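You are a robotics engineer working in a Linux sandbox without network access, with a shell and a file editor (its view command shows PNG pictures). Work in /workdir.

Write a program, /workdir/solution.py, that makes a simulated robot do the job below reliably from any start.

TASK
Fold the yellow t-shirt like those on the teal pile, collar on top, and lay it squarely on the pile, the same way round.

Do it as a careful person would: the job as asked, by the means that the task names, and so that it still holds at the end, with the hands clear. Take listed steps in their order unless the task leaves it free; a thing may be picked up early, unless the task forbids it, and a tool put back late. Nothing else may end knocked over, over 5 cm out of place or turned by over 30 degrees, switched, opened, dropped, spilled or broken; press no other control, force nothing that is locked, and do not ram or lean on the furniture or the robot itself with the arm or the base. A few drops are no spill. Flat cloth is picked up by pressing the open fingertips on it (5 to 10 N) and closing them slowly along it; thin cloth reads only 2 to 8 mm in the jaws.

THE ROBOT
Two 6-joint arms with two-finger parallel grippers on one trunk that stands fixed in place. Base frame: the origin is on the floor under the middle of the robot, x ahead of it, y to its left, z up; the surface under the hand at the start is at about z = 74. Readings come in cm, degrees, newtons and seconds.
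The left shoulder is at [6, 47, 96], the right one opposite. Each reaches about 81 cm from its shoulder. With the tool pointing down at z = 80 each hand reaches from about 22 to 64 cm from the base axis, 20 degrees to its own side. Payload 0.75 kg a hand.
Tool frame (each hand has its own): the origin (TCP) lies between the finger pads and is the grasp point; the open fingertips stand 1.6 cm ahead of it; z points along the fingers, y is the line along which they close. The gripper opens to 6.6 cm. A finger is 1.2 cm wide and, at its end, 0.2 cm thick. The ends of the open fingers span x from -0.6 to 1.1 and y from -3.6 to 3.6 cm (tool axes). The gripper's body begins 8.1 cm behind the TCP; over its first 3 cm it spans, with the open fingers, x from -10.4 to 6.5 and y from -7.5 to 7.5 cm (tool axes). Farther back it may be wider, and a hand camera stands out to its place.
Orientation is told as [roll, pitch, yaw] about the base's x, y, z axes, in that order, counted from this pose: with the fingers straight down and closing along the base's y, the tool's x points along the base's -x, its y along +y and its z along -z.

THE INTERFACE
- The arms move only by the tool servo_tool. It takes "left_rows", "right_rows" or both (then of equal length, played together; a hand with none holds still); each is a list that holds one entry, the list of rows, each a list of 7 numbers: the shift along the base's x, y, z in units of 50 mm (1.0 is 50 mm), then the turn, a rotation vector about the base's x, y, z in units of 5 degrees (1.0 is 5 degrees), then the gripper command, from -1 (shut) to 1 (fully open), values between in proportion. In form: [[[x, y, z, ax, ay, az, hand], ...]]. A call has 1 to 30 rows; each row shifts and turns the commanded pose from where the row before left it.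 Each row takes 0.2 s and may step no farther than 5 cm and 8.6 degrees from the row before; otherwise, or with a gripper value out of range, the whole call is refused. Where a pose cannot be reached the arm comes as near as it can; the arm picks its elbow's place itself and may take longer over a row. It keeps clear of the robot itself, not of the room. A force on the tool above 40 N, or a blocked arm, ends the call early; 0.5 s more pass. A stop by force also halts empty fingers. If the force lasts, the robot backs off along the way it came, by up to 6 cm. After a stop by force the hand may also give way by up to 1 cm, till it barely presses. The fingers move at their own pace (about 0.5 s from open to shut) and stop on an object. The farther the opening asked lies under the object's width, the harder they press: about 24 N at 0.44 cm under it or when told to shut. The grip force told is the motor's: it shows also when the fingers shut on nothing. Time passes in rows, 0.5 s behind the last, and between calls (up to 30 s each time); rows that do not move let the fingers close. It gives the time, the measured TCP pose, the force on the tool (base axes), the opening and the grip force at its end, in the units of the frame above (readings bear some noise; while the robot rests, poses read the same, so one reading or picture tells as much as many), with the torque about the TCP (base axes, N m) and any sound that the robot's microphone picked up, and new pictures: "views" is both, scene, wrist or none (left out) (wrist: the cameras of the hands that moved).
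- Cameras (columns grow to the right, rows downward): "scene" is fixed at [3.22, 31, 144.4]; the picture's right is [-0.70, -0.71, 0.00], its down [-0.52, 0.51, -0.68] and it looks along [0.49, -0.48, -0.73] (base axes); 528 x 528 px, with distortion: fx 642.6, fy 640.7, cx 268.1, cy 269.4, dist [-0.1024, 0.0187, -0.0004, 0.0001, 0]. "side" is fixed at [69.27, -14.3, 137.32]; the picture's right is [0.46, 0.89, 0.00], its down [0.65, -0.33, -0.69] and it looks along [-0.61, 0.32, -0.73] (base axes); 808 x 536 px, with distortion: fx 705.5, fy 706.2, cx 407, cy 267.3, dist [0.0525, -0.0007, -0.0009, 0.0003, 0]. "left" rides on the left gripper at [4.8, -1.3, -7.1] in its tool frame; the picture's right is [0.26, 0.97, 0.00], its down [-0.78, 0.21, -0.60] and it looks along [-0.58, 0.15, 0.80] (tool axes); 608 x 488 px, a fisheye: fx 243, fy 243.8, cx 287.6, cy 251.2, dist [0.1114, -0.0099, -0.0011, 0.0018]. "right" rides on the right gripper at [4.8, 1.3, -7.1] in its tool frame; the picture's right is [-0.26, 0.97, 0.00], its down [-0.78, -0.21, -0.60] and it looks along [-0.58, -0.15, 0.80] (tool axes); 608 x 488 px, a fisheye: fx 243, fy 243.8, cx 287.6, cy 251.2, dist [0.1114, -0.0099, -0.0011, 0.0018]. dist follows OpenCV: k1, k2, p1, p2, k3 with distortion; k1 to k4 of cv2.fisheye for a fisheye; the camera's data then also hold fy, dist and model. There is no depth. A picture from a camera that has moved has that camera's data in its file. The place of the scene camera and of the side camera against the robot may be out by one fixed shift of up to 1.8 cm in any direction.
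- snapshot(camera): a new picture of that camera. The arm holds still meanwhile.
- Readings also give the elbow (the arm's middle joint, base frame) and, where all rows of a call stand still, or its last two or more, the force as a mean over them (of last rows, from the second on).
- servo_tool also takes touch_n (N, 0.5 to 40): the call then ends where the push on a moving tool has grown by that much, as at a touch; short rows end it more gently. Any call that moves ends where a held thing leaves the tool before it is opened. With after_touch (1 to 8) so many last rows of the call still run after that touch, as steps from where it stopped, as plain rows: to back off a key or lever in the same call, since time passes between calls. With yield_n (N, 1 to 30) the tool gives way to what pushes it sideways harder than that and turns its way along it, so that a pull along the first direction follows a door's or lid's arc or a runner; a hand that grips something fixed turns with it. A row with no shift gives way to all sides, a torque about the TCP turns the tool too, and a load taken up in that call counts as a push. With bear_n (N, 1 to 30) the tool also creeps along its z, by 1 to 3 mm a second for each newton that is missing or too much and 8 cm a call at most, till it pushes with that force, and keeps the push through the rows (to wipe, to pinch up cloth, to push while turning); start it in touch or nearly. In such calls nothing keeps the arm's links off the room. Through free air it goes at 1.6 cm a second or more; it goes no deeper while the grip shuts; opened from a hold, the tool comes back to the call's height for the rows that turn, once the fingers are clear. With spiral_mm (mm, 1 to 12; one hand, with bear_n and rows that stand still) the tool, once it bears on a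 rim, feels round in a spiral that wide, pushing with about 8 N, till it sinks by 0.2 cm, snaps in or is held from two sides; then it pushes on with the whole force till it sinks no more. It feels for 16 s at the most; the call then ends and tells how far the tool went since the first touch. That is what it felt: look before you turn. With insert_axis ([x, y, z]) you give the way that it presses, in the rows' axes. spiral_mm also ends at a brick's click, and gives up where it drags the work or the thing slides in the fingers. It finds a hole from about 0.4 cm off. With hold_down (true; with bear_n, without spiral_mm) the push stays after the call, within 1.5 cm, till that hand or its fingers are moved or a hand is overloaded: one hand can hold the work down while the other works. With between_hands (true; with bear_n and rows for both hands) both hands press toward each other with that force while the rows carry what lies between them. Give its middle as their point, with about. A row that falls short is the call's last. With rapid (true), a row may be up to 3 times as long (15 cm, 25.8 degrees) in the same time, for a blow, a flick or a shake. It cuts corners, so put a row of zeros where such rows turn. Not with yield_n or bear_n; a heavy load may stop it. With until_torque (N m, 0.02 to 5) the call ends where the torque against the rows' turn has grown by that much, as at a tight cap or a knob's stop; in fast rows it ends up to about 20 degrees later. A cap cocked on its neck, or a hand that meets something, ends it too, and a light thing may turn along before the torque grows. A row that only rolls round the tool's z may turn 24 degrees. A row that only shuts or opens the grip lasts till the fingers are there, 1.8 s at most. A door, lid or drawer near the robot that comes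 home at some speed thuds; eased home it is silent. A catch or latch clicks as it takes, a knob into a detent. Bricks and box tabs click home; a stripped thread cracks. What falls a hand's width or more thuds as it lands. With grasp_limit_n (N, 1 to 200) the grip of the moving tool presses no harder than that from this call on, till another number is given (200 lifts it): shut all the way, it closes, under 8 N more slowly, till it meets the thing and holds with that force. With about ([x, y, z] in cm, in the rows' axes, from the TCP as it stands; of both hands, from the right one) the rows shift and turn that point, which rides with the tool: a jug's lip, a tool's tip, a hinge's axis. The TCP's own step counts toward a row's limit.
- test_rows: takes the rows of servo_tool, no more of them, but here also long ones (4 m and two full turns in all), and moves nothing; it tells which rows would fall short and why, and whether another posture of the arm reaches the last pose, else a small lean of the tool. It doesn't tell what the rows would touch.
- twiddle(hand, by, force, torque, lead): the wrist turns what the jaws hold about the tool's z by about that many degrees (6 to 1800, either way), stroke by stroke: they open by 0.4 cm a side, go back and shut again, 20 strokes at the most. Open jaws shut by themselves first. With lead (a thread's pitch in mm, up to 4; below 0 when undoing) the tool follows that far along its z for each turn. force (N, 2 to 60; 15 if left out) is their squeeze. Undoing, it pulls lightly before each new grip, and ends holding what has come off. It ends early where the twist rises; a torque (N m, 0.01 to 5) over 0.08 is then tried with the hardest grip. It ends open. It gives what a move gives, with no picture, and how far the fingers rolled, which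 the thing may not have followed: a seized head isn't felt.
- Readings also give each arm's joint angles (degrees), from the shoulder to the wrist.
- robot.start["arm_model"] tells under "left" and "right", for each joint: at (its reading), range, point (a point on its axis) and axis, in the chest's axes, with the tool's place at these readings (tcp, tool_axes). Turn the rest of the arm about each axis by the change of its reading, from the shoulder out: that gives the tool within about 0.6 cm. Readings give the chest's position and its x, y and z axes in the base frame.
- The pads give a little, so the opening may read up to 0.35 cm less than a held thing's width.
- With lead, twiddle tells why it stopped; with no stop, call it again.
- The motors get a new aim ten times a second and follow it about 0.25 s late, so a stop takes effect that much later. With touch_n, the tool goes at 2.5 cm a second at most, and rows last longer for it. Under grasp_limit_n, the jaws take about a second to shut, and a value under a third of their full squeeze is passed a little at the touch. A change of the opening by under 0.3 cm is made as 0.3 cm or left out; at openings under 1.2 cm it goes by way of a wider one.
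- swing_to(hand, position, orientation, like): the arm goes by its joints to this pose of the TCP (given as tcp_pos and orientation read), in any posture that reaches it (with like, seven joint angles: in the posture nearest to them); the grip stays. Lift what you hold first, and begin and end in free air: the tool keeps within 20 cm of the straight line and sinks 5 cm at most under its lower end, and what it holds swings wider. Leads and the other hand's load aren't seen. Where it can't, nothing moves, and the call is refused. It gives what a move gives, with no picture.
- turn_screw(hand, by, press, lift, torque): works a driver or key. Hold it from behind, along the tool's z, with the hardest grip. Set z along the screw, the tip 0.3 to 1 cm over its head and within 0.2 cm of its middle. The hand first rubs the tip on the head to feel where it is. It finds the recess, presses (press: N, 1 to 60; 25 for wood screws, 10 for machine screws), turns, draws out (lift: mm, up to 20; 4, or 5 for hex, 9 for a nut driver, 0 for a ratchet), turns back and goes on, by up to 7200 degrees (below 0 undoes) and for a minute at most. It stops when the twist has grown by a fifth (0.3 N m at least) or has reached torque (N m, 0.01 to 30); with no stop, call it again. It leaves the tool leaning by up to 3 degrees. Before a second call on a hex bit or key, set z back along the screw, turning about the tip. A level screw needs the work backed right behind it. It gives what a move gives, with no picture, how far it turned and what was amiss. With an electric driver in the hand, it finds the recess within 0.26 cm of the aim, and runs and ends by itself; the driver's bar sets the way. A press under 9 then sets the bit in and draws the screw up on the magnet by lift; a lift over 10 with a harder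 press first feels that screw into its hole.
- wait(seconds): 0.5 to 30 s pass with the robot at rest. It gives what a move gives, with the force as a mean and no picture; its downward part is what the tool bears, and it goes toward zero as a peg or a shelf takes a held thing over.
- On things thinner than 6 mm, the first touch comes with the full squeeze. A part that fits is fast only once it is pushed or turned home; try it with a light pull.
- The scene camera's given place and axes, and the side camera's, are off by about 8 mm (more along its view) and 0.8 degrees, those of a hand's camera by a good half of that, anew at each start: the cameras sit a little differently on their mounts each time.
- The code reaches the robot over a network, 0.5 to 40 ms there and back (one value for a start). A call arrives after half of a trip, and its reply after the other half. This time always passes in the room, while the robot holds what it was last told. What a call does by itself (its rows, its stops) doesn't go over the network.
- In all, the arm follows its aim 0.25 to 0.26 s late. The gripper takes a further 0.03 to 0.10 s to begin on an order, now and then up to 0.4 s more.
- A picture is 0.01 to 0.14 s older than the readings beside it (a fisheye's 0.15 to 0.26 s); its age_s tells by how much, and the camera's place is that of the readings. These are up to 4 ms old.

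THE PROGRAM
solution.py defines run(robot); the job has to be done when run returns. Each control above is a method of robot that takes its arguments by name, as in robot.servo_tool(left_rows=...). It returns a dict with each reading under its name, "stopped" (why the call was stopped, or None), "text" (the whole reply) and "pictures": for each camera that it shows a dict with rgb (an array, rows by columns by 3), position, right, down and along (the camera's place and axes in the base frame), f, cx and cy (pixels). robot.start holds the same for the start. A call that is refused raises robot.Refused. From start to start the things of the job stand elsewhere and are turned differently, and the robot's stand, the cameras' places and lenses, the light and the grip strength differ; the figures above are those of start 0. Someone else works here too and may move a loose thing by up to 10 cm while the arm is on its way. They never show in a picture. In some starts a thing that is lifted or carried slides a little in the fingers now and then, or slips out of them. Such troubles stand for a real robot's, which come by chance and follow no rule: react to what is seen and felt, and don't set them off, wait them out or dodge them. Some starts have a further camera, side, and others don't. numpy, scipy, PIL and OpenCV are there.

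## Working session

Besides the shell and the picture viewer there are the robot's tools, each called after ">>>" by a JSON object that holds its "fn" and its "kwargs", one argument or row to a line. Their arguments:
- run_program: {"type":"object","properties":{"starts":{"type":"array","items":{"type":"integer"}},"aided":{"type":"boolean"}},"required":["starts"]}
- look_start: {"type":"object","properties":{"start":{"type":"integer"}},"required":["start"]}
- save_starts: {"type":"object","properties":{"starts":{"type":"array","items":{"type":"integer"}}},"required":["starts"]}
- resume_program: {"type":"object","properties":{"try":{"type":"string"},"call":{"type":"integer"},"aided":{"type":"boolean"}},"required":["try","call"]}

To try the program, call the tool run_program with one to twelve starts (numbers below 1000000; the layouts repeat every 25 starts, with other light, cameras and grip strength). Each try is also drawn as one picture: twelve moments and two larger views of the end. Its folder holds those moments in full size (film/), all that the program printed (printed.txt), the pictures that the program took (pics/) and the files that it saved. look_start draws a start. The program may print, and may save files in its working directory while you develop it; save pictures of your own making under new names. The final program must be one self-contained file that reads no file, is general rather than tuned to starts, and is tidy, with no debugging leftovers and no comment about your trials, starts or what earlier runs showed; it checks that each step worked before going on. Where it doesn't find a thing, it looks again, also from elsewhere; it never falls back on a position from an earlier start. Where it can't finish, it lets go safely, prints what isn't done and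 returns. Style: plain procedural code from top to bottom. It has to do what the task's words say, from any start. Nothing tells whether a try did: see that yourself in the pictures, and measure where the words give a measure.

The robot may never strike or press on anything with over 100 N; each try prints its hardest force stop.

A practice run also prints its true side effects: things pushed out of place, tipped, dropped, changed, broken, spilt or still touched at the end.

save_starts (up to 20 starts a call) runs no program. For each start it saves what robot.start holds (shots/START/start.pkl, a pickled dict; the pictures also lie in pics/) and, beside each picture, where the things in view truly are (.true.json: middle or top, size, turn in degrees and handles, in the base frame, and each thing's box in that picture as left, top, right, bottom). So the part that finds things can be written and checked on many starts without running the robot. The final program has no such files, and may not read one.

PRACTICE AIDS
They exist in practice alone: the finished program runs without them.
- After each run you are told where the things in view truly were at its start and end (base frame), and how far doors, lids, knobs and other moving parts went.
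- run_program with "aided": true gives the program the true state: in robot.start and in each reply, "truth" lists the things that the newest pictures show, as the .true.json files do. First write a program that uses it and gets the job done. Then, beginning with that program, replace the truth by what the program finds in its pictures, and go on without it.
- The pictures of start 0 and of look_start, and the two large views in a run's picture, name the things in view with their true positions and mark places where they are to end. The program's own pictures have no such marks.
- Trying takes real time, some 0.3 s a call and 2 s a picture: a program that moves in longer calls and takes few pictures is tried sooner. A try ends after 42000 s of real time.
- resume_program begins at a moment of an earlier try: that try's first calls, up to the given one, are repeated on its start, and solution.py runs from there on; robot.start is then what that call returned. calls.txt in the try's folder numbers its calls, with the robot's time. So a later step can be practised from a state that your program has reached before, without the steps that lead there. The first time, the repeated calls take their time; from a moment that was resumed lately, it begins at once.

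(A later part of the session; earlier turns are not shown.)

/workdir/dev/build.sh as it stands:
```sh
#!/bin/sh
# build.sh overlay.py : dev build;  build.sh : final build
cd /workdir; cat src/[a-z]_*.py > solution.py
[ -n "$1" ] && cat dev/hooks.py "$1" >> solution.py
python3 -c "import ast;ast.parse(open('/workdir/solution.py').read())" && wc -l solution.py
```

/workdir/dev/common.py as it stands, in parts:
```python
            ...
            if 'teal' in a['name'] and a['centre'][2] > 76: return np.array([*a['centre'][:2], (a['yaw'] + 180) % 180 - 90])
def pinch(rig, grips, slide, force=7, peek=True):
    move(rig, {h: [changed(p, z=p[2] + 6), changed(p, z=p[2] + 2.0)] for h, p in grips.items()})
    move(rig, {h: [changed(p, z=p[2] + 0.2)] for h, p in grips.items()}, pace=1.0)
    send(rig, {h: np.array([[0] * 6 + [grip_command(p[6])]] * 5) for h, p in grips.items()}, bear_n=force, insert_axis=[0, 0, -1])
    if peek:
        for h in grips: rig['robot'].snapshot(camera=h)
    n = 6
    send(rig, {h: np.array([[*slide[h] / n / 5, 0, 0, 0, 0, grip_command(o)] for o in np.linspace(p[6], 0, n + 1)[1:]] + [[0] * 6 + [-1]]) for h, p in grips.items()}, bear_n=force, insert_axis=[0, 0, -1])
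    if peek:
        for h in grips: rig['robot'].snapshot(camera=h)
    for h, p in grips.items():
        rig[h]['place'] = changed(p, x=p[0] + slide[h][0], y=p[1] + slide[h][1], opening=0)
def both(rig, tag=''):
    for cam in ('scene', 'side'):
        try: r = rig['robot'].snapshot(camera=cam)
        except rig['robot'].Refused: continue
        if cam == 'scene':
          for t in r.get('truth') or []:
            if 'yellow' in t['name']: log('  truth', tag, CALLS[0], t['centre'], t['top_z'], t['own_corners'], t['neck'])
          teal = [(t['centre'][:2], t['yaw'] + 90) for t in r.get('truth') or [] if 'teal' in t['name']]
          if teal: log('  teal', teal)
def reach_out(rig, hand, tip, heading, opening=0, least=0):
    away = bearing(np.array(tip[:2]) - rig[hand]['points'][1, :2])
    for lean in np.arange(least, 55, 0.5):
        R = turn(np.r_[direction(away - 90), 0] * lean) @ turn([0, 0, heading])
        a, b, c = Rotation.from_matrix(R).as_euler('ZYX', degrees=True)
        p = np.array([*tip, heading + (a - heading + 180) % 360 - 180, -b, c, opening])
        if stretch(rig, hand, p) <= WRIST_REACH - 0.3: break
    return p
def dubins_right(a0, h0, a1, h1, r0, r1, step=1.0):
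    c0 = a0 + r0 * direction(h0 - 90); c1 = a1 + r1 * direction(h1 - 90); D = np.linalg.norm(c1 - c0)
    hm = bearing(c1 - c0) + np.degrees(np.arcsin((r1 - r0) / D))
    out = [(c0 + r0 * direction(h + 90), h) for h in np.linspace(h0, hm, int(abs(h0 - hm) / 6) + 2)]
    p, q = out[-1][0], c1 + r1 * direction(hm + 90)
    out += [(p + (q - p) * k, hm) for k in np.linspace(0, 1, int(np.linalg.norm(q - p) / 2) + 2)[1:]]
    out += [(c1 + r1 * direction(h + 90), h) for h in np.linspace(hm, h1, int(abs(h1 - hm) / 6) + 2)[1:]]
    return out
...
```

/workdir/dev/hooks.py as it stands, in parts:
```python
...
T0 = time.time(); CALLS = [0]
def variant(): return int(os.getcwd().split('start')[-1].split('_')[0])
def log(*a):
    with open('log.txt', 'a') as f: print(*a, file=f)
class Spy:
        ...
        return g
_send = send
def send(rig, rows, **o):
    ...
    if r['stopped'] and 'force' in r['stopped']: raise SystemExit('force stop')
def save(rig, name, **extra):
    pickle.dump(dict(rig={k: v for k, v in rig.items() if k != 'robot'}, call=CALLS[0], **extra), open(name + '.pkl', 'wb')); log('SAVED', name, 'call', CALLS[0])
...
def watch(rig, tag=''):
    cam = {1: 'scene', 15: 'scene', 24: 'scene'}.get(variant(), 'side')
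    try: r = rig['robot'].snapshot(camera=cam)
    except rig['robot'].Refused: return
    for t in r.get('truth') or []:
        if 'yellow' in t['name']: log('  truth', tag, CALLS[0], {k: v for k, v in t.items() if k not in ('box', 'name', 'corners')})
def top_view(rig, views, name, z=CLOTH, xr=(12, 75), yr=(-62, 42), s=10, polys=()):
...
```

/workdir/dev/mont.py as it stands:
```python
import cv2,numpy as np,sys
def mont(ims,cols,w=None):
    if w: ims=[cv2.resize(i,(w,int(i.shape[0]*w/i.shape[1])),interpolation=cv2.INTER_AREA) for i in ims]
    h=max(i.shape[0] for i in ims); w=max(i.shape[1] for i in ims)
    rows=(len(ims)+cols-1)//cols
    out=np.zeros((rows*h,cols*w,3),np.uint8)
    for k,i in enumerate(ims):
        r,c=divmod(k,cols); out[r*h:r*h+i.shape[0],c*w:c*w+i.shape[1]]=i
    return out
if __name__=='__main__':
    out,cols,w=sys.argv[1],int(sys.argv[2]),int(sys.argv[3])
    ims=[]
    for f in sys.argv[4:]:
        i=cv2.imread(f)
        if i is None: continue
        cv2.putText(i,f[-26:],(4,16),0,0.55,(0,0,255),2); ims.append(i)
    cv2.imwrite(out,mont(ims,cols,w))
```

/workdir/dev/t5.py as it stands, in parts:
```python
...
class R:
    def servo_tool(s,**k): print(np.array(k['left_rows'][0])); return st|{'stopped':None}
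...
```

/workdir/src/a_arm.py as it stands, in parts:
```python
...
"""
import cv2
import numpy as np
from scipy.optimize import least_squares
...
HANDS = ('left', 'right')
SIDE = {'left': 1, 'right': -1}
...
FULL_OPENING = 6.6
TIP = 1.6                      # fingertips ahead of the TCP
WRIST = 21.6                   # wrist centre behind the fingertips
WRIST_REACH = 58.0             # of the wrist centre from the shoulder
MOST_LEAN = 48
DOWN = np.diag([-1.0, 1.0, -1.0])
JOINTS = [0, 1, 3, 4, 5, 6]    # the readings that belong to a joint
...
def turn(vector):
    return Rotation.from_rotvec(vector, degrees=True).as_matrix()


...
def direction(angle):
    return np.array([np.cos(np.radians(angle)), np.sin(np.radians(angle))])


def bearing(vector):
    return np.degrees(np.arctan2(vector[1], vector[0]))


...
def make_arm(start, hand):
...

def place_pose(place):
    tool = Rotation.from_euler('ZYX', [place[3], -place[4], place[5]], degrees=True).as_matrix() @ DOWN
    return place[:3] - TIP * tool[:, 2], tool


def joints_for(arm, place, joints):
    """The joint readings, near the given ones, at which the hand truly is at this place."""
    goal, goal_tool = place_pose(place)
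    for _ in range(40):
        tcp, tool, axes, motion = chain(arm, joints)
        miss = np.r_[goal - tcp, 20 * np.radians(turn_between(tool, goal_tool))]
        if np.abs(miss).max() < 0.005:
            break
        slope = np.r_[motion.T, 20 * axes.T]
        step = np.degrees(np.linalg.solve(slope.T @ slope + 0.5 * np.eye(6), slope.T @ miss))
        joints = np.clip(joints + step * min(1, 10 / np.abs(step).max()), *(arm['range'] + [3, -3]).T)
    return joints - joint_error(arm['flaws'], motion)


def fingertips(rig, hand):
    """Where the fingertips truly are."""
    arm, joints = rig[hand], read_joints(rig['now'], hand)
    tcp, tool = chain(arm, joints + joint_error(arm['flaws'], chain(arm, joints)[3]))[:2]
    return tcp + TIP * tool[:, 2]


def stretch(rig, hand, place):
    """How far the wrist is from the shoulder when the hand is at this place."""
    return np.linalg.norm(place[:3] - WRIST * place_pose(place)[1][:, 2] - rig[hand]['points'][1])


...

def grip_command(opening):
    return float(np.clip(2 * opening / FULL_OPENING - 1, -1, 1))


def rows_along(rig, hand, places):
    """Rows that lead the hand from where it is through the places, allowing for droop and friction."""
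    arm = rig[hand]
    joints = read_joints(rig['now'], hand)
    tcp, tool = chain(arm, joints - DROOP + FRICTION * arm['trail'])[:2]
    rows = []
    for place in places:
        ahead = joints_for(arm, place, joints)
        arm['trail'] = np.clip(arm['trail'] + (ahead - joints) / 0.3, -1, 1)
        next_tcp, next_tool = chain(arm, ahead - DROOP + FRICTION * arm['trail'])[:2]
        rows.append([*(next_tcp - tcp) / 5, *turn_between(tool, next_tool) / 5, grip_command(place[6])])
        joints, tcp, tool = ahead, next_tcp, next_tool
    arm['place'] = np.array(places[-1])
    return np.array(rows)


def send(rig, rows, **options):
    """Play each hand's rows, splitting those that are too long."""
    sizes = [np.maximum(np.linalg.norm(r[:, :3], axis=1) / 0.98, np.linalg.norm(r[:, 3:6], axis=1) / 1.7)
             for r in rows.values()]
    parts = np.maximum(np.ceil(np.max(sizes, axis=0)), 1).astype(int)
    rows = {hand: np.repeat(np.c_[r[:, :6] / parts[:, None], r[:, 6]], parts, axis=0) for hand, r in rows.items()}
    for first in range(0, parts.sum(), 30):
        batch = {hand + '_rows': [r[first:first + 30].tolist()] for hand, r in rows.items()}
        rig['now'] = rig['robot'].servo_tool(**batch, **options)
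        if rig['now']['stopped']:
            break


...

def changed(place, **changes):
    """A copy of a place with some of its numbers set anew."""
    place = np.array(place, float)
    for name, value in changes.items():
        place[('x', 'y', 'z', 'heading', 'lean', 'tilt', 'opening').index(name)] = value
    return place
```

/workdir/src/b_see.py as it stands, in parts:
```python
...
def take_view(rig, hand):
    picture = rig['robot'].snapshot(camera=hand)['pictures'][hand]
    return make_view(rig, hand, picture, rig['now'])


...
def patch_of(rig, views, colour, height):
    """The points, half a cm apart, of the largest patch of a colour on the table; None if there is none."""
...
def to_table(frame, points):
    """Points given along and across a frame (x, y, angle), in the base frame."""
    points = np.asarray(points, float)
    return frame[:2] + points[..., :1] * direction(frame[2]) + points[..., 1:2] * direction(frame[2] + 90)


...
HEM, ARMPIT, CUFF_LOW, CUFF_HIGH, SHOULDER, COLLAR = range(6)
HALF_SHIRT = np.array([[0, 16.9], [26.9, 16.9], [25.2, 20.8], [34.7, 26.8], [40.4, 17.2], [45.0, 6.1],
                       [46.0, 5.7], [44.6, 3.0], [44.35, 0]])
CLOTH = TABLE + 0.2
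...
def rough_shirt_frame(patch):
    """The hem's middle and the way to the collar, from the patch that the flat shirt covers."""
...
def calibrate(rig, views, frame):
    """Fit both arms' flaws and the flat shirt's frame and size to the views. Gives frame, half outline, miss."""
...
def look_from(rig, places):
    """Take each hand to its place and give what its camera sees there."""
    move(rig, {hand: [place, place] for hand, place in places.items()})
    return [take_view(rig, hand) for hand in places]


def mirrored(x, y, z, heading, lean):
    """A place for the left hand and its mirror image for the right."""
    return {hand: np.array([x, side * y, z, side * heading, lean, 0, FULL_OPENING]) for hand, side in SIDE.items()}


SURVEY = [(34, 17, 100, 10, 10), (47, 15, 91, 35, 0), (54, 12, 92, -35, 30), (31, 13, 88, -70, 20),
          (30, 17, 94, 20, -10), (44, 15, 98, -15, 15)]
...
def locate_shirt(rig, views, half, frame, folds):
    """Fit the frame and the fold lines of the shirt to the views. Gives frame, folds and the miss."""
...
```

View /tmp/m.png

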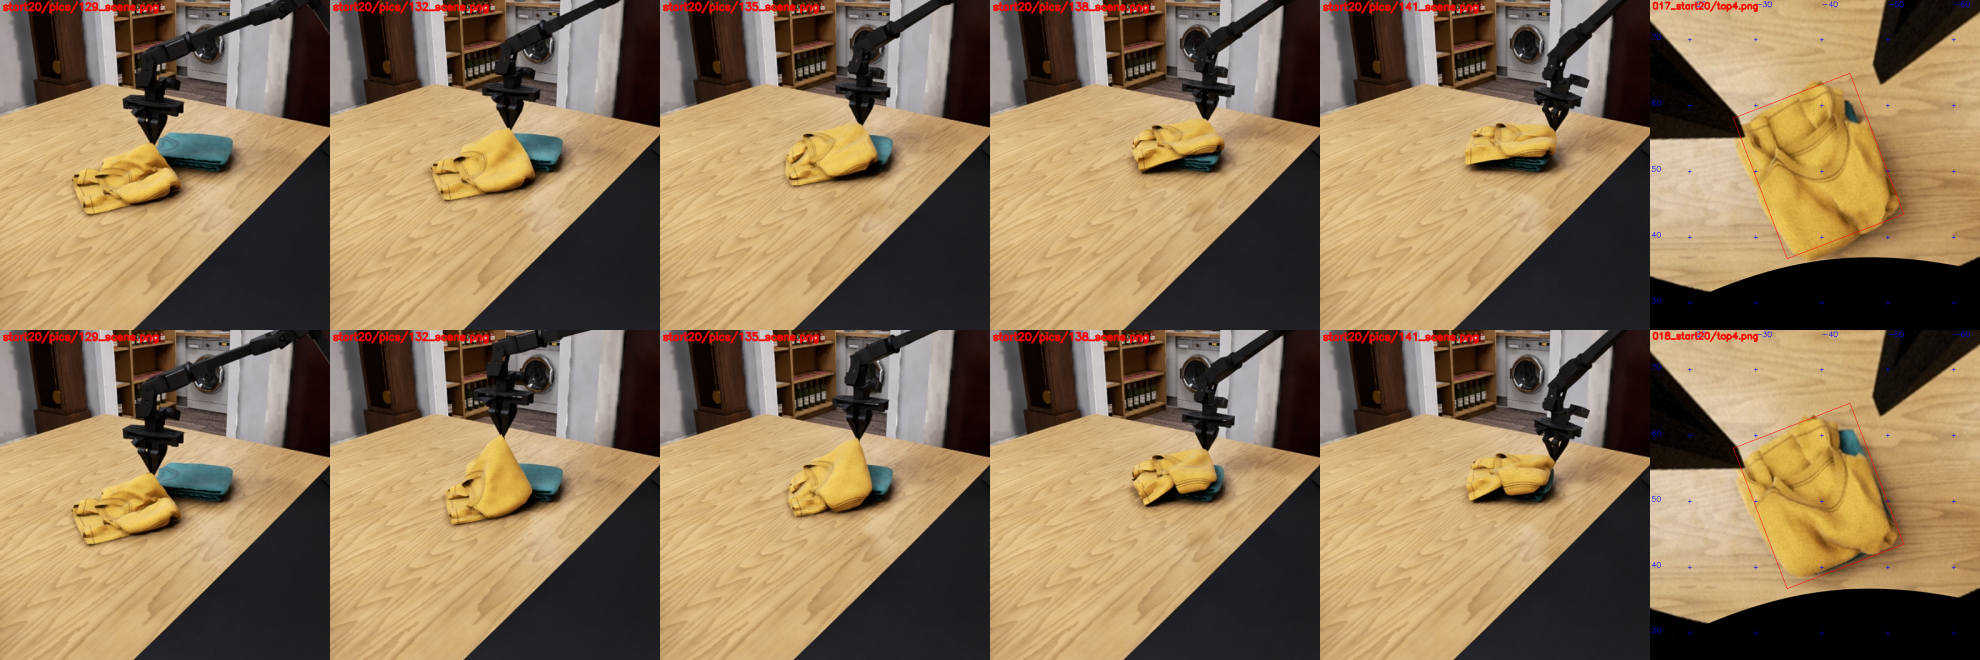

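```bash
cd /workdir
python3 - <<'E'
s=open('src/a_arm.py').read()
a=s.index('def place_pose'); b=s.index('def joints_for')
s=s[:a]+'''def tool_axes(place):
    return Rotation.from_euler('ZYX', [place[3], -place[4], place[5]], degrees=True).as_matrix() @ DOWN


def within_reach(arm, tip, tool):
    """Whether the arm gets its fingertips there with the elbow bent and the shoulder short of its stop."""
    wrist = tip - WRIST * tool[:, 2] - arm['points'][1]
    span = np.linalg.norm(wrist)
    if span > WRIST_REACH:
        return False
    upper_arm = np.degrees(np.arcsin(wrist[2] / span) + np.arccos(span / ARM_LENGTH))
    return upper_arm + arm['flaws'][7] + 1.4 * arm['flaws'][12] > LOWEST_UPPER_ARM


def lean_to_reach(rig, hand, place):
    """The place, leaning along its heading as much as the arm needs to get there."""
    arm, place = rig[hand], np.array(place, float)
    away = np.sign(direction(place[3]) @ (place[:2] - arm['points'][1, :2]))
    while not within_reach(arm, place[:3], tool_axes(place)) and away * place[4] < MOST_LEAN:
        place[4] += 0.5 * away
    return place


def pose_at(arm, place):
    """The TCP and the tool's axes at a place, leaning away from the shoulder if the arm needs it."""
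    tool = tool_axes(place)
    step = turn(np.r_[0.5 * direction(bearing(place[:2] - arm['points'][1, :2]) - 90), 0])
    while not within_reach(arm, place[:3], tool) and tool[2, 2] < -0.6:
        tool = step @ tool
    return place[:3] - TIP * tool[:, 2], tool


'''+s[b:]
s=s.replace("goal, goal_tool = place_pose(place)","goal, goal_tool = pose_at(arm, place)")
a=s.index('def stretch'); b=s.index('def grip_command')
s=s[:a]+s[b:]
s=s.replace("MOST_LEAN = 48\n","ARM_LENGTH = 60.6\nLOWEST_UPPER_ARM = 12.5\nMOST_LEAN = 47\n")
a=s.index('def send'); b=s.index('def changed')
s=s[:a]+'''def play(rig, rows, **options):
    """Play each hand's rows in one call. Gives the number of rows that ran."""
    rig['now'] = rig['robot'].servo_tool(**{hand + '_rows': [r.tolist()] for hand, r in rows.items()}, **options)
    short = re.search(r'out of reach[^\\n]*?row (\\d+)', rig['now']['text'])
    return int(short.group(1)) if short else len(next(iter(rows.values())))


def move(rig, paths, pace=4.0):
    """Lead each hand through its list of places, by at most pace cm a row. Gives False if it was stopped."""
    paths = {hand: np.array([rig[hand]['place'], *path], float) for hand, path in paths.items()}
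    legs = np.array([np.diff(path, axis=0) for path in paths.values()])
    sizes = np.maximum(np.linalg.norm(legs[..., :3], axis=2) / pace, np.linalg.norm(legs[..., 3:6], axis=2) / 7.5)
    counts = np.maximum(np.ceil(sizes.max(axis=0)), 1).astype(int)
    places = {hand: np.concatenate([np.linspace(a, b, n + 1)[1:] for a, b, n in zip(path, path[1:], counts)])
              for hand, path in paths.items()}
    done = 0
    while done < counts.sum():
        rows = {hand: rows_along(rig, hand, way[done:done + 30]) for hand, way in places.items()}
        sizes = [np.maximum(np.linalg.norm(r[:, :3], axis=1) / 0.98, np.linalg.norm(r[:, 3:6], axis=1) / 1.7)
                 for r in rows.values()]
        parts = np.clip(np.ceil(np.max(sizes, axis=0)), 1, 30).astype(int)
        ends = np.cumsum(parts)
        count = ends[ends <= 30][-1]
        rows = {hand: np.repeat(np.c_[r[:, :6] / parts[:, None], r[:, 6]], parts, axis=0)[:count]
                for hand, r in rows.items()}
        done += 1 + np.searchsorted(ends, play(rig, rows))
        for hand, way in places.items():
            rig[hand]['place'] = way[done - 1]
        if rig['now']['stopped']:
            for hand in places:
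                rig[hand]['place'][:3] = fingertips(rig, hand)
            return False
    return True


'''+s[b:]
s=s.replace("    arm['place'] = np.array(places[-1])\n","")
s=s.replace('"""\nimport cv2','"""\nimport re\n\nimport cv2')
open('src/a_arm.py','w').write(s)

s=open('dev/hooks.py').read()
a=s.index('_send = send'); b=s.index('def save')
s=s[:a]+'''_play = play; _move = move
def report(rig, hands, o=''):
    r = rig['now']
    for h in hands:
        pl = rig[h]['place']
        log(f"#{CALLS[0]} t={r['time']:.1f} real={time.time()-T0:.0f} {h[0]} {np.round(pl,1)} d={np.round(fingertips(rig,h)-pl[:3],1)} F={r[h+'_ft_force']} o={r[h+'_opening']} g={r[h+'_grip_force']} {o}")
def play(rig, rows, **o):
    n = _play(rig, rows, **o); r = rig['now']
    if o: report(rig, rows, 'bear')
    odd = [l for l in r['text'].split('\\n') if not l.startswith(('time', 'left_', 'right_', 'chest', 'truth')) and 'allow a turn' not in l]
    if odd or r['stopped']: log('   TEXT', CALLS[0], n, r['stopped'], ' / '.join(odd)[:260])
    return n
def move(rig, paths, pace=4.0):
    ok = _move(rig, paths, pace); report(rig, paths); return ok
'''+s[b:]
open('dev/hooks.py','w').write(s)

s=open('dev/common.py').read()
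a=s.index('def pinch'); b=s.index('def both')
s=s[:a]+'''def pinch(rig, grips, slide, force=7, peek=False):
    move(rig, {h: [changed(p, z=p[2] + 6), changed(p, z=p[2] + 2.0)] for h, p in grips.items()})
    move(rig, {h: [changed(p, z=p[2] + 0.2)] for h, p in grips.items()}, pace=1.0)
    press = dict(bear_n=force, insert_axis=[0, 0, -1])
    play(rig, {h: np.array([[0] * 6 + [grip_command(p[6])]] * 5) for h, p in grips.items()}, **press)
    if peek:
        for h in grips: rig['robot'].snapshot(camera=h)
    n = 6
    play(rig, {h: np.array([[*slide[h] / n / 5, 0, 0, 0, 0, grip_command(o)] for o in np.linspace(p[6], 0, n + 1)[1:]] + [[0] * 6 + [-1]]) for h, p in grips.items()}, **press)
    for h, p in grips.items():
        rig[h]['place'] = changed(np.r_[fingertips(rig, h), p[3:]], opening=0)
    move(rig, {h: [changed(rig[h]['place'], z=rig[h]['place'][2] + 3.5)] for h in grips}, pace=1.8)
    for h in grips: rig[h]['place'][:3] = fingertips(rig, h)
    if peek:
        for h in grips: rig['robot'].snapshot(camera=h)
    return min(rig['now'][h + '_opening'] for h in grips) > 0.06
'''+s[b:]
a=s.index('def reach_out'); b=s.index('def dubins_right')
s=s[:a]+s[b:]
open('dev/common.py','w').write(s)
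E
cat dev/common.py > dev/e9.py; cat >> dev/e9.py <<'E'

# hem depth, slant share, release height, push ; cuff kind right, cuff kind left
CUFFS = {'c1': ('mid', 2.9, 3.9, 1.6, 3.0), 'c2': ('mid', 2.4, 3.4, 3.0, 1.5), 'c3': ('tip', 3.0, 4.0, 2.0, 2.0), 'c4': ('mid', 2.9, 3.9, 3.5, 3.0), 'c5': ('mid', 2.0, 3.0, 1.6, 2.5), 'c6': ('hi', 2.7, 3.7, 2.0, 2.0)}
VARIANTS = {4: (2.4, 1.0, 1.6, 2.0, 'c1', 'c2'), 20: (2.4, 0.5, 1.6, 2.0, 'c2', 'c4'), 21: (2.0, 1.0, 2.2, 1.5, 'c3', 'c5'), 9: (2.8, 0.5, 2.2, 2.0, 'c4', 'c6'),
            1: (2.0, 0.5, 1.6, 2.0, 'c5', 'c1'), 15: (2.8, 1.0, 1.6, 3.0, 'c6', 'c2'), 24: (2.4, 0.0, 1.6, 2.0, 'c3', 'c6'), 0: (2.4, 1.0, 2.2, 0.5, 'c2', 'c5')}
HAND = {1: 'left', -1: 'right'}
def rest(hand): return np.array([36, SIDE[hand] * 20, 99, 0, 0, 0, FULL_OPENING])

def aim(rig, hand, shirt, grip_at):
    other = HAND[-SIDE[hand]]
    for _ in range(3):
        grip = grip_at(shirt['frame'])
        move(rig, {hand: [changed(rig[hand]['place'], z=max(88, rig[hand]['place'][2])), changed(grip, z=88), changed(grip, z=88)], other: [changed(rig[other]['place'], z=max(88, rig[other]['place'][2])), rest(other), rest(other)]})
        views = [take_view(rig, hand), take_view(rig, other)]
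        shirt['frame'], folds, miss = locate_shirt(rig, views, shirt['half'], shirt['frame'], shirt['folds'])
        log('aim', shirt['frame'], folds, miss)
        if np.linalg.norm(grip_at(shirt['frame'])[:2] - grip[:2]) < 2: break
    return grip_at(shirt['frame'])

def turn_over(rig, hand, start, goal, heading, lean, height, push):
    r = np.linalg.norm(goal - start) / 2; way = (goal - start) / (2 * r); p = rig[hand]['place']; path = []
    for phi in (30, 50, 70, 90, 110, 130, 150, 165, 180):
        k = np.clip((phi - 30) / 120, 0, 1); f = np.radians(phi)
        path.append([*(start + way * r * (1 - np.cos(f))), CLOTH + 0.8 * r * np.sin(f) + 1.2 + (height - 1.2) * phi / 180, p[3] + k * (heading - p[3]), p[4] + k * (lean - p[4]), 0, 0])
    move(rig, {hand: path[:-2]}, pace=2.5); move(rig, {hand: path[-2:]}, pace=1.5)
    rig['robot'].snapshot(camera=hand)
    p = rig[hand]['place']; fw = np.r_[way * push, np.zeros(5)]
    move(rig, {hand: [changed(p + fw * k, opening=o) for k, o in ((0.3, 1.3), (0.7, 2.6), (1, 2.6))] + [changed(p + fw, opening=2.6, z=84)]}, pace=3)

def fold_hem(rig, shirt, s):
    d, slant, height, push = VARIANTS[variant()][:4]; op = d + 1; hand = HAND[s]; w = shirt['half'][HEM][1]; spot = np.array([2.0, w - d])
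    def grip_at(frame):
        spot[0] = 2.0
        while to_table(frame, spot * [1, s])[0] < 20.6: spot[0] += 0.1
        return np.array([*to_table(frame, (spot + [0, op / 2]) * [1, s]), CLOTH, frame[2], -20, 0, op])
    grip = aim(rig, hand, shirt, grip_at); frame = shirt['frame']
    held = pinch(rig, {hand: grip}, {hand: -s * direction(frame[2] + 90) * op / 2}); log('HELD hem', s, held, rig['now'][hand + '_opening'])
    n = direction(90 + 17.8 * slant); goal = spot - 2 * ((spot - [0, 9.6]) @ n) * n
    turn_over(rig, hand, to_table(frame, spot * [1, s]), to_table(frame, goal * [1, s]), frame[2] + s * 35 * slant, -20, height, push)

def fold_cuff(rig, shirt, s):
    kind, d, op, height, push = CUFFS[VARIANTS[variant()][4 + (s > 0)]]; hand = HAND[s]; half = shirt['half']
    a = bearing(half[CUFF_HIGH] - half[CUFF_LOW]); edge = (half[CUFF_HIGH] + half[CUFF_LOW]) / 2
    if kind == 'tip': a, edge = -10, half[CUFF_HIGH]
    if kind == 'hi': edge = 0.8 * half[CUFF_HIGH] + 0.2 * half[CUFF_LOW]
    inward = direction(a - 90); spot = edge + d * inward
    grip_at = lambda frame: np.array([*to_table(frame, (spot - inward * op / 2) * [1, s]), CLOTH, frame[2] + s * a, 20 * (s > 0), 0, op])
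    grip = aim(rig, hand, shirt, grip_at); frame = shirt['frame']
    held = pinch(rig, {hand: grip}, {hand: to_table(frame, inward * op / 2 * [1, s]) - frame[:2]}); log('HELD cuff', s, held, rig['now'][hand + '_opening'])
    if s < 0:
        pull = max(3, to_table(frame, [30, 0])[1] - 3); shift = pull * direction(frame[2] - 82)
        move(rig, {hand: [rig[hand]['place'] + np.r_[shift, 0.5, 0, 0, 0, 0]]}, pace=2)
        frame = shirt['frame'] = frame + [*shift, 0]
    goal = np.array([spot[0], 2 * 10.5 - spot[1]])
    turn_over(rig, hand, to_table(frame, spot * [1, s]), to_table(frame, goal * [1, s]), frame[2] - s * a, 15, height + 0.7 * (s > 0), push)
    shirt['folds'][s] = (9.2, 9.2)

def survey(rig):
    return look_from(rig, mirrored(29, 13, 97, 0, -3)) + look_from(rig, mirrored(51, 13, 97, -10, 8))

def run(robot):
    rig = {'robot': Spy(robot), 'now': robot.start, **{h: make_arm(robot.start, h) for h in HANDS}}
    views = []
    for spot in SURVEY:
        views += look_from(rig, mirrored(*spot))
    frame = rough_shirt_frame(patch_of(rig, views, 'yellow', CLOTH))
    frame, half, miss = calibrate(rig, views, frame)
    log('calib', frame, half[6] / HALF_SHIRT[6], miss)
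    shirt = {'frame': frame, 'half': half, 'folds': {}}
    save(rig, 'calib', shirt=shirt, views=views)
    for s in (-1, 1): fold_hem(rig, shirt, s)
    views = survey(rig); watch(rig, 'hems'); top_view(rig, views, 'top1', xr=(14, 68), yr=(-24, 30), s=12)
    save(rig, 'hems', shirt=shirt, views=views)
    for s in (-1, 1): fold_cuff(rig, shirt, s)
    views = survey(rig); watch(rig, 'end'); top_view(rig, views, 'top2', xr=(14, 68), yr=(-18, 22), s=12)
    save(rig, 'strip', shirt=shirt, views=views)
E
dev/build.sh dev/e9.py
```

```text
599 solution.py
```

>>> {"fn": "run_program", "kwargs": {
  "starts": [4,20,21,9,1,15,24,0],
  "aided": true
}}

```text
start 4: the program ran to its end; ended at 83 s after 81 calls; force stops 0; side effects: none; picture: runs/019_start4/film.png
truly, at the start (base frame, cm): yellow t-shirt middle [42.1, 5.8, 74.2], its own corners (two of the hem, then the upper outer ends) [[18.8, -10.7, 74.2], [19.1, 22.6, 74.2], [53.8, 30.9, 74.3], [53.4, -19.5, 74.3]], the middle of its top edge [62.4, 5.6, 74.2], 100% lying open; folded teal t-shirt middle [35.4, -31.5, 77.1], turned -99.0 degrees; folded teal t-shirt middle [36.3, -33.0, 75.0], turned -101.0 degrees
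truly, at the end (base frame, cm): yellow t-shirt middle [42.6, 2.8, 74.8], its own corners (two of the hem, then the upper outer ends) [[23.5, -0.9, 75.5], [24.2, 8.3, 74.9], [54.4, -0.5, 75.3], [52.7, 9.1, 75.3]], the middle of its top edge [62.7, 2.1, 74.2], 53% lying open; folded teal t-shirt middle [35.4, -31.5, 77.1], turned -99.0 degrees; folded teal t-shirt middle [36.3, -33.0, 75.0], turned -101.0 degrees

start 20: the program ran to its end; ended at 87 s after 87 calls; force stops 0; side effects: none; picture: runs/019_start20/film.png
truly, at the start (base frame, cm): yellow t-shirt middle [43.5, 4.5, 74.2], its own corners (two of the hem, then the upper outer ends) [[20.2, -11.9, 74.2], [20.5, 21.4, 74.2], [55.3, 29.6, 74.3], [54.7, -20.9, 74.3]], the middle of its top edge [63.8, 4.3, 74.2], 100% lying open
truly, at the end (base frame, cm): yellow t-shirt middle [42.9, 2.9, 74.8], its own corners (two of the hem, then the upper outer ends) [[20.5, -4.5, 74.7], [24.6, 7.3, 75.2], [53.1, -1.7, 76.5], [53.7, 7.9, 75.5]], the middle of its top edge [62.4, 2.0, 74.2], 54% lying open; folded teal t-shirt middle [50.8, -39.5, 77.1], turned -69.0 degrees; folded teal t-shirt middle [52.1, -39.7, 75.0], turned -71.0 degrees

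start 21: the program ran to its end; ended at 83 s after 81 calls; force stops 0; side effects: none; picture: runs/019_start21/film.png
truly, at the start (base frame, cm): yellow t-shirt middle [43.9, 4.4, 74.2], its own corners (two of the hem, then the upper outer ends) [[19.0, -9.5, 74.2], [22.8, 23.6, 74.2], [58.2, 28.2, 74.3], [52.4, -22.0, 74.3]], the middle of its top edge [64.1, 2.1, 74.2], 100% lying open; folded teal t-shirt middle [35.8, -42.1, 77.1], turned -80.0 degrees; folded teal t-shirt middle [37.2, -42.0, 75.0], turned -82.0 degrees
truly, at the end (base frame, cm): yellow t-shirt middle [43.6, 1.9, 74.8], its own corners (two of the hem, then the upper outer ends) [[23.8, -0.6, 74.9], [25.3, 9.0, 75.3], [48.6, 0.1, 77.6], [54.3, 3.6, 75.8]], the middle of its top edge [63.6, -0.7, 74.2], 55% lying open; folded teal t-shirt middle [35.8, -42.1, 77.1], turned -80.0 degrees; folded teal t-shirt middle [37.2, -42.0, 75.0], turned -82.0 degrees

start 9: the program ran to its end; ended at 85 s after 81 calls; force stops 0; side effects: none; picture: runs/019_start9/film.png
truly, at the start (base frame, cm): yellow t-shirt middle [43.0, 3.5, 74.2], its own corners (two of the hem, then the upper outer ends) [[18.3, -10.8, 74.2], [21.6, 22.4, 74.2], [56.9, 27.5, 74.3], [52.0, -22.7, 74.3]], the middle of its top edge [63.2, 1.6, 74.2], 100% lying open; folded teal t-shirt middle [46.7, -40.4, 77.1], turned -61.0 degrees; folded teal t-shirt middle [47.9, -40.9, 75.0], turned -63.0 degrees
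truly, at the end (base frame, cm): yellow t-shirt middle [42.5, 2.1, 74.7], its own corners (two of the hem, then the upper outer ends) [[21.7, -1.0, 74.9], [23.9, 8.3, 75.3], [51.9, -4.3, 76.6], [53.3, 7.2, 74.7]], the middle of its top edge [62.2, -0.2, 74.2], 55% lying open; folded teal t-shirt middle [46.7, -40.4, 77.1], turned -61.0 degrees; folded teal t-shirt middle [47.9, -40.9, 75.0], turned -63.0 degrees

start 1: the program ran to its end; ended at 90 s after 84 calls; force stops 0; side effects: none; picture: runs/019_start1/film.png
truly, at the start (base frame, cm): yellow t-shirt middle [42.6, 10.3, 74.2], its own corners (two of the hem, then the upper outer ends) [[18.4, -4.8, 74.2], [20.6, 28.4, 74.2], [55.7, 34.7, 74.3], [52.4, -15.7, 74.3]], the middle of its top edge [62.8, 8.9, 74.2], 100% lying open; folded teal t-shirt middle [49.2, -30.9, 77.1], turned -86.0 degrees; folded teal t-shirt middle [50.6, -31.5, 75.0], turned -89.0 degrees
truly, at the end (base frame, cm): yellow t-shirt middle [42.4, 3.4, 74.8], its own corners (two of the hem, then the upper outer ends) [[18.8, -1.5, 75.1], [21.4, 16.0, 75.3], [51.6, -3.4, 77.7], [54.6, 4.0, 74.5]], the middle of its top edge [62.4, 0.4, 74.2], 56% lying open; folded teal t-shirt middle [49.2, -30.9, 77.1], turned -86.0 degrees; folded teal t-shirt middle [50.6, -31.5, 75.0], turned -89.0 degrees

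start 15: the program ran to its end; ended at 83 s after 81 calls; force stops 0; side effects: none; picture: runs/019_start15/film.png
truly, at the start (base frame, cm): yellow t-shirt middle [42.1, -0.4, 74.2], its own corners (two of the hem, then the upper outer ends) [[20.0, -18.4, 74.2], [18.0, 14.9, 74.2], [52.1, 25.5, 74.3], [55.1, -24.9, 74.3]], the middle of its top edge [62.4, 0.8, 74.2], 100% lying open; folded teal t-shirt middle [36.6, -46.7, 77.1], turned -110.0 degrees; folded teal t-shirt middle [37.2, -47.5, 75.0], turned -112.0 degrees
truly, at the end (base frame, cm): yellow t-shirt middle [42.7, -3.0, 74.8], its own corners (two of the hem, then the upper outer ends) [[23.6, -9.3, 75.4], [23.4, 0.7, 75.2], [53.1, -4.2, 77.1], [52.0, 3.0, 75.0]], the middle of its top edge [62.8, -2.1, 74.2], 57% lying open; folded teal t-shirt middle [36.6, -46.7, 77.1], turned -110.0 degrees; folded teal t-shirt middle [37.2, -47.5, 75.0], turned -112.0 degrees

start 24: the program ran to its end; ended at 87 s after 87 calls; force stops 0; side effects: none; picture: runs/019_start24/film.png
truly, at the start (base frame, cm): yellow t-shirt middle [42.9, 7.4, 74.2], its own corners (two of the hem, then the upper outer ends) [[20.0, -9.6, 74.2], [19.5, 23.7, 74.2], [54.0, 32.8, 74.3], [54.8, -17.6, 74.3]], the middle of its top edge [63.2, 7.7, 74.2], 100% lying open; folded teal t-shirt middle [35.1, -33.6, 77.1], turned -118.0 degrees; folded teal t-shirt middle [35.5, -34.3, 75.0], turned -120.0 degrees
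truly, at the end (base frame, cm): yellow t-shirt middle [42.4, 3.3, 74.8], its own corners (two of the hem, then the upper outer ends) [[20.1, -2.6, 75.7], [21.0, 9.8, 75.0], [52.9, -3.4, 75.7], [54.1, 6.0, 75.8]], the middle of its top edge [61.5, 1.7, 74.2], 54% lying open; folded teal t-shirt middle [35.1, -33.6, 77.1], turned -118.0 degrees; folded teal t-shirt middle [35.5, -34.3, 75.0], turned -120.0 degrees

start 0: the program ran to its end; ended at 85 s after 81 calls; force stops 0; side effects: none; picture: runs/019_start0/film.png
truly, at the start (base frame, cm): yellow t-shirt middle [42.2, 4.2, 74.2], its own corners (two of the hem, then the upper outer ends) [[19.1, -12.6, 74.2], [19.0, 20.7, 74.2], [53.6, 29.5, 74.3], [53.8, -21.0, 74.3]], the middle of its top edge [62.5, 4.3, 74.2], 100% lying open; folded teal t-shirt middle [37.1, -42.4, 77.1], turned -88.0 degrees; folded teal t-shirt middle [38.2, -43.1, 75.0], turned -90.0 degrees
truly, at the end (base frame, cm): yellow t-shirt middle [42.2, 1.7, 74.7], its own corners (two of the hem, then the upper outer ends) [[19.6, -7.9, 75.2], [24.4, 6.9, 75.3], [51.2, -4.5, 76.0], [50.9, 6.7, 75.5]], the middle of its top edge [62.3, 1.9, 74.2], 57% lying open; folded teal t-shirt middle [37.1, -42.4, 77.1], turned -88.0 degrees; folded teal t-shirt middle [38.2, -43.1, 75.0], turned -90.0 degrees
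```

```bash
cd /workdir/runs; for s in 4 20 21 9 1 15 24 0; do echo == $s; grep -E "HELD|TEXT" 019_start$s/log.txt | cut -c1-200; done;  python3 ../dev/mont.py /tmp/m.png 4 480 019_start{4,20,21,9,1,15,24,0}/top1.png;  python3 ../dev/mont.py /tmp/m2.png 4 480 019_start{4,20,21,9,1,15,24,0}/top2.png
```

```text
== 4
HELD hem -1 True 0.43
HELD hem 1 True 0.2
HELD cuff -1 True 0.47
HELD cuff 1 True 0.39
== 20
HELD hem -1 True 0.22
HELD hem 1 True 0.22
HELD cuff -1 True 0.41
HELD cuff 1 True 0.3
== 21
HELD hem -1 True 0.18
HELD hem 1 True 0.23
HELD cuff -1 True 0.23
HELD cuff 1 True 0.3
== 9
HELD hem -1 True 0.21
HELD hem 1 True 0.21
HELD cuff -1 True 0.3
HELD cuff 1 True 0.35
== 1
HELD hem -1 True 0.11
HELD hem 1 False 0.0
HELD cuff -1 True 0.26
HELD cuff 1 True 0.33
== 15
HELD hem -1 True 0.38
HELD hem 1 True 0.38
HELD cuff -1 True 0.42
HELD cuff 1 True 0.23
== 24
HELD hem -1 True 0.21
HELD hem 1 True 0.21
HELD cuff -1 True 0.23
HELD cuff 1 True 0.42
== 0
HELD hem -1 True 0.25
HELD hem 1 True 0.32
HELD cuff -1 True 0.29
HELD cuff 1 True 0.34
```

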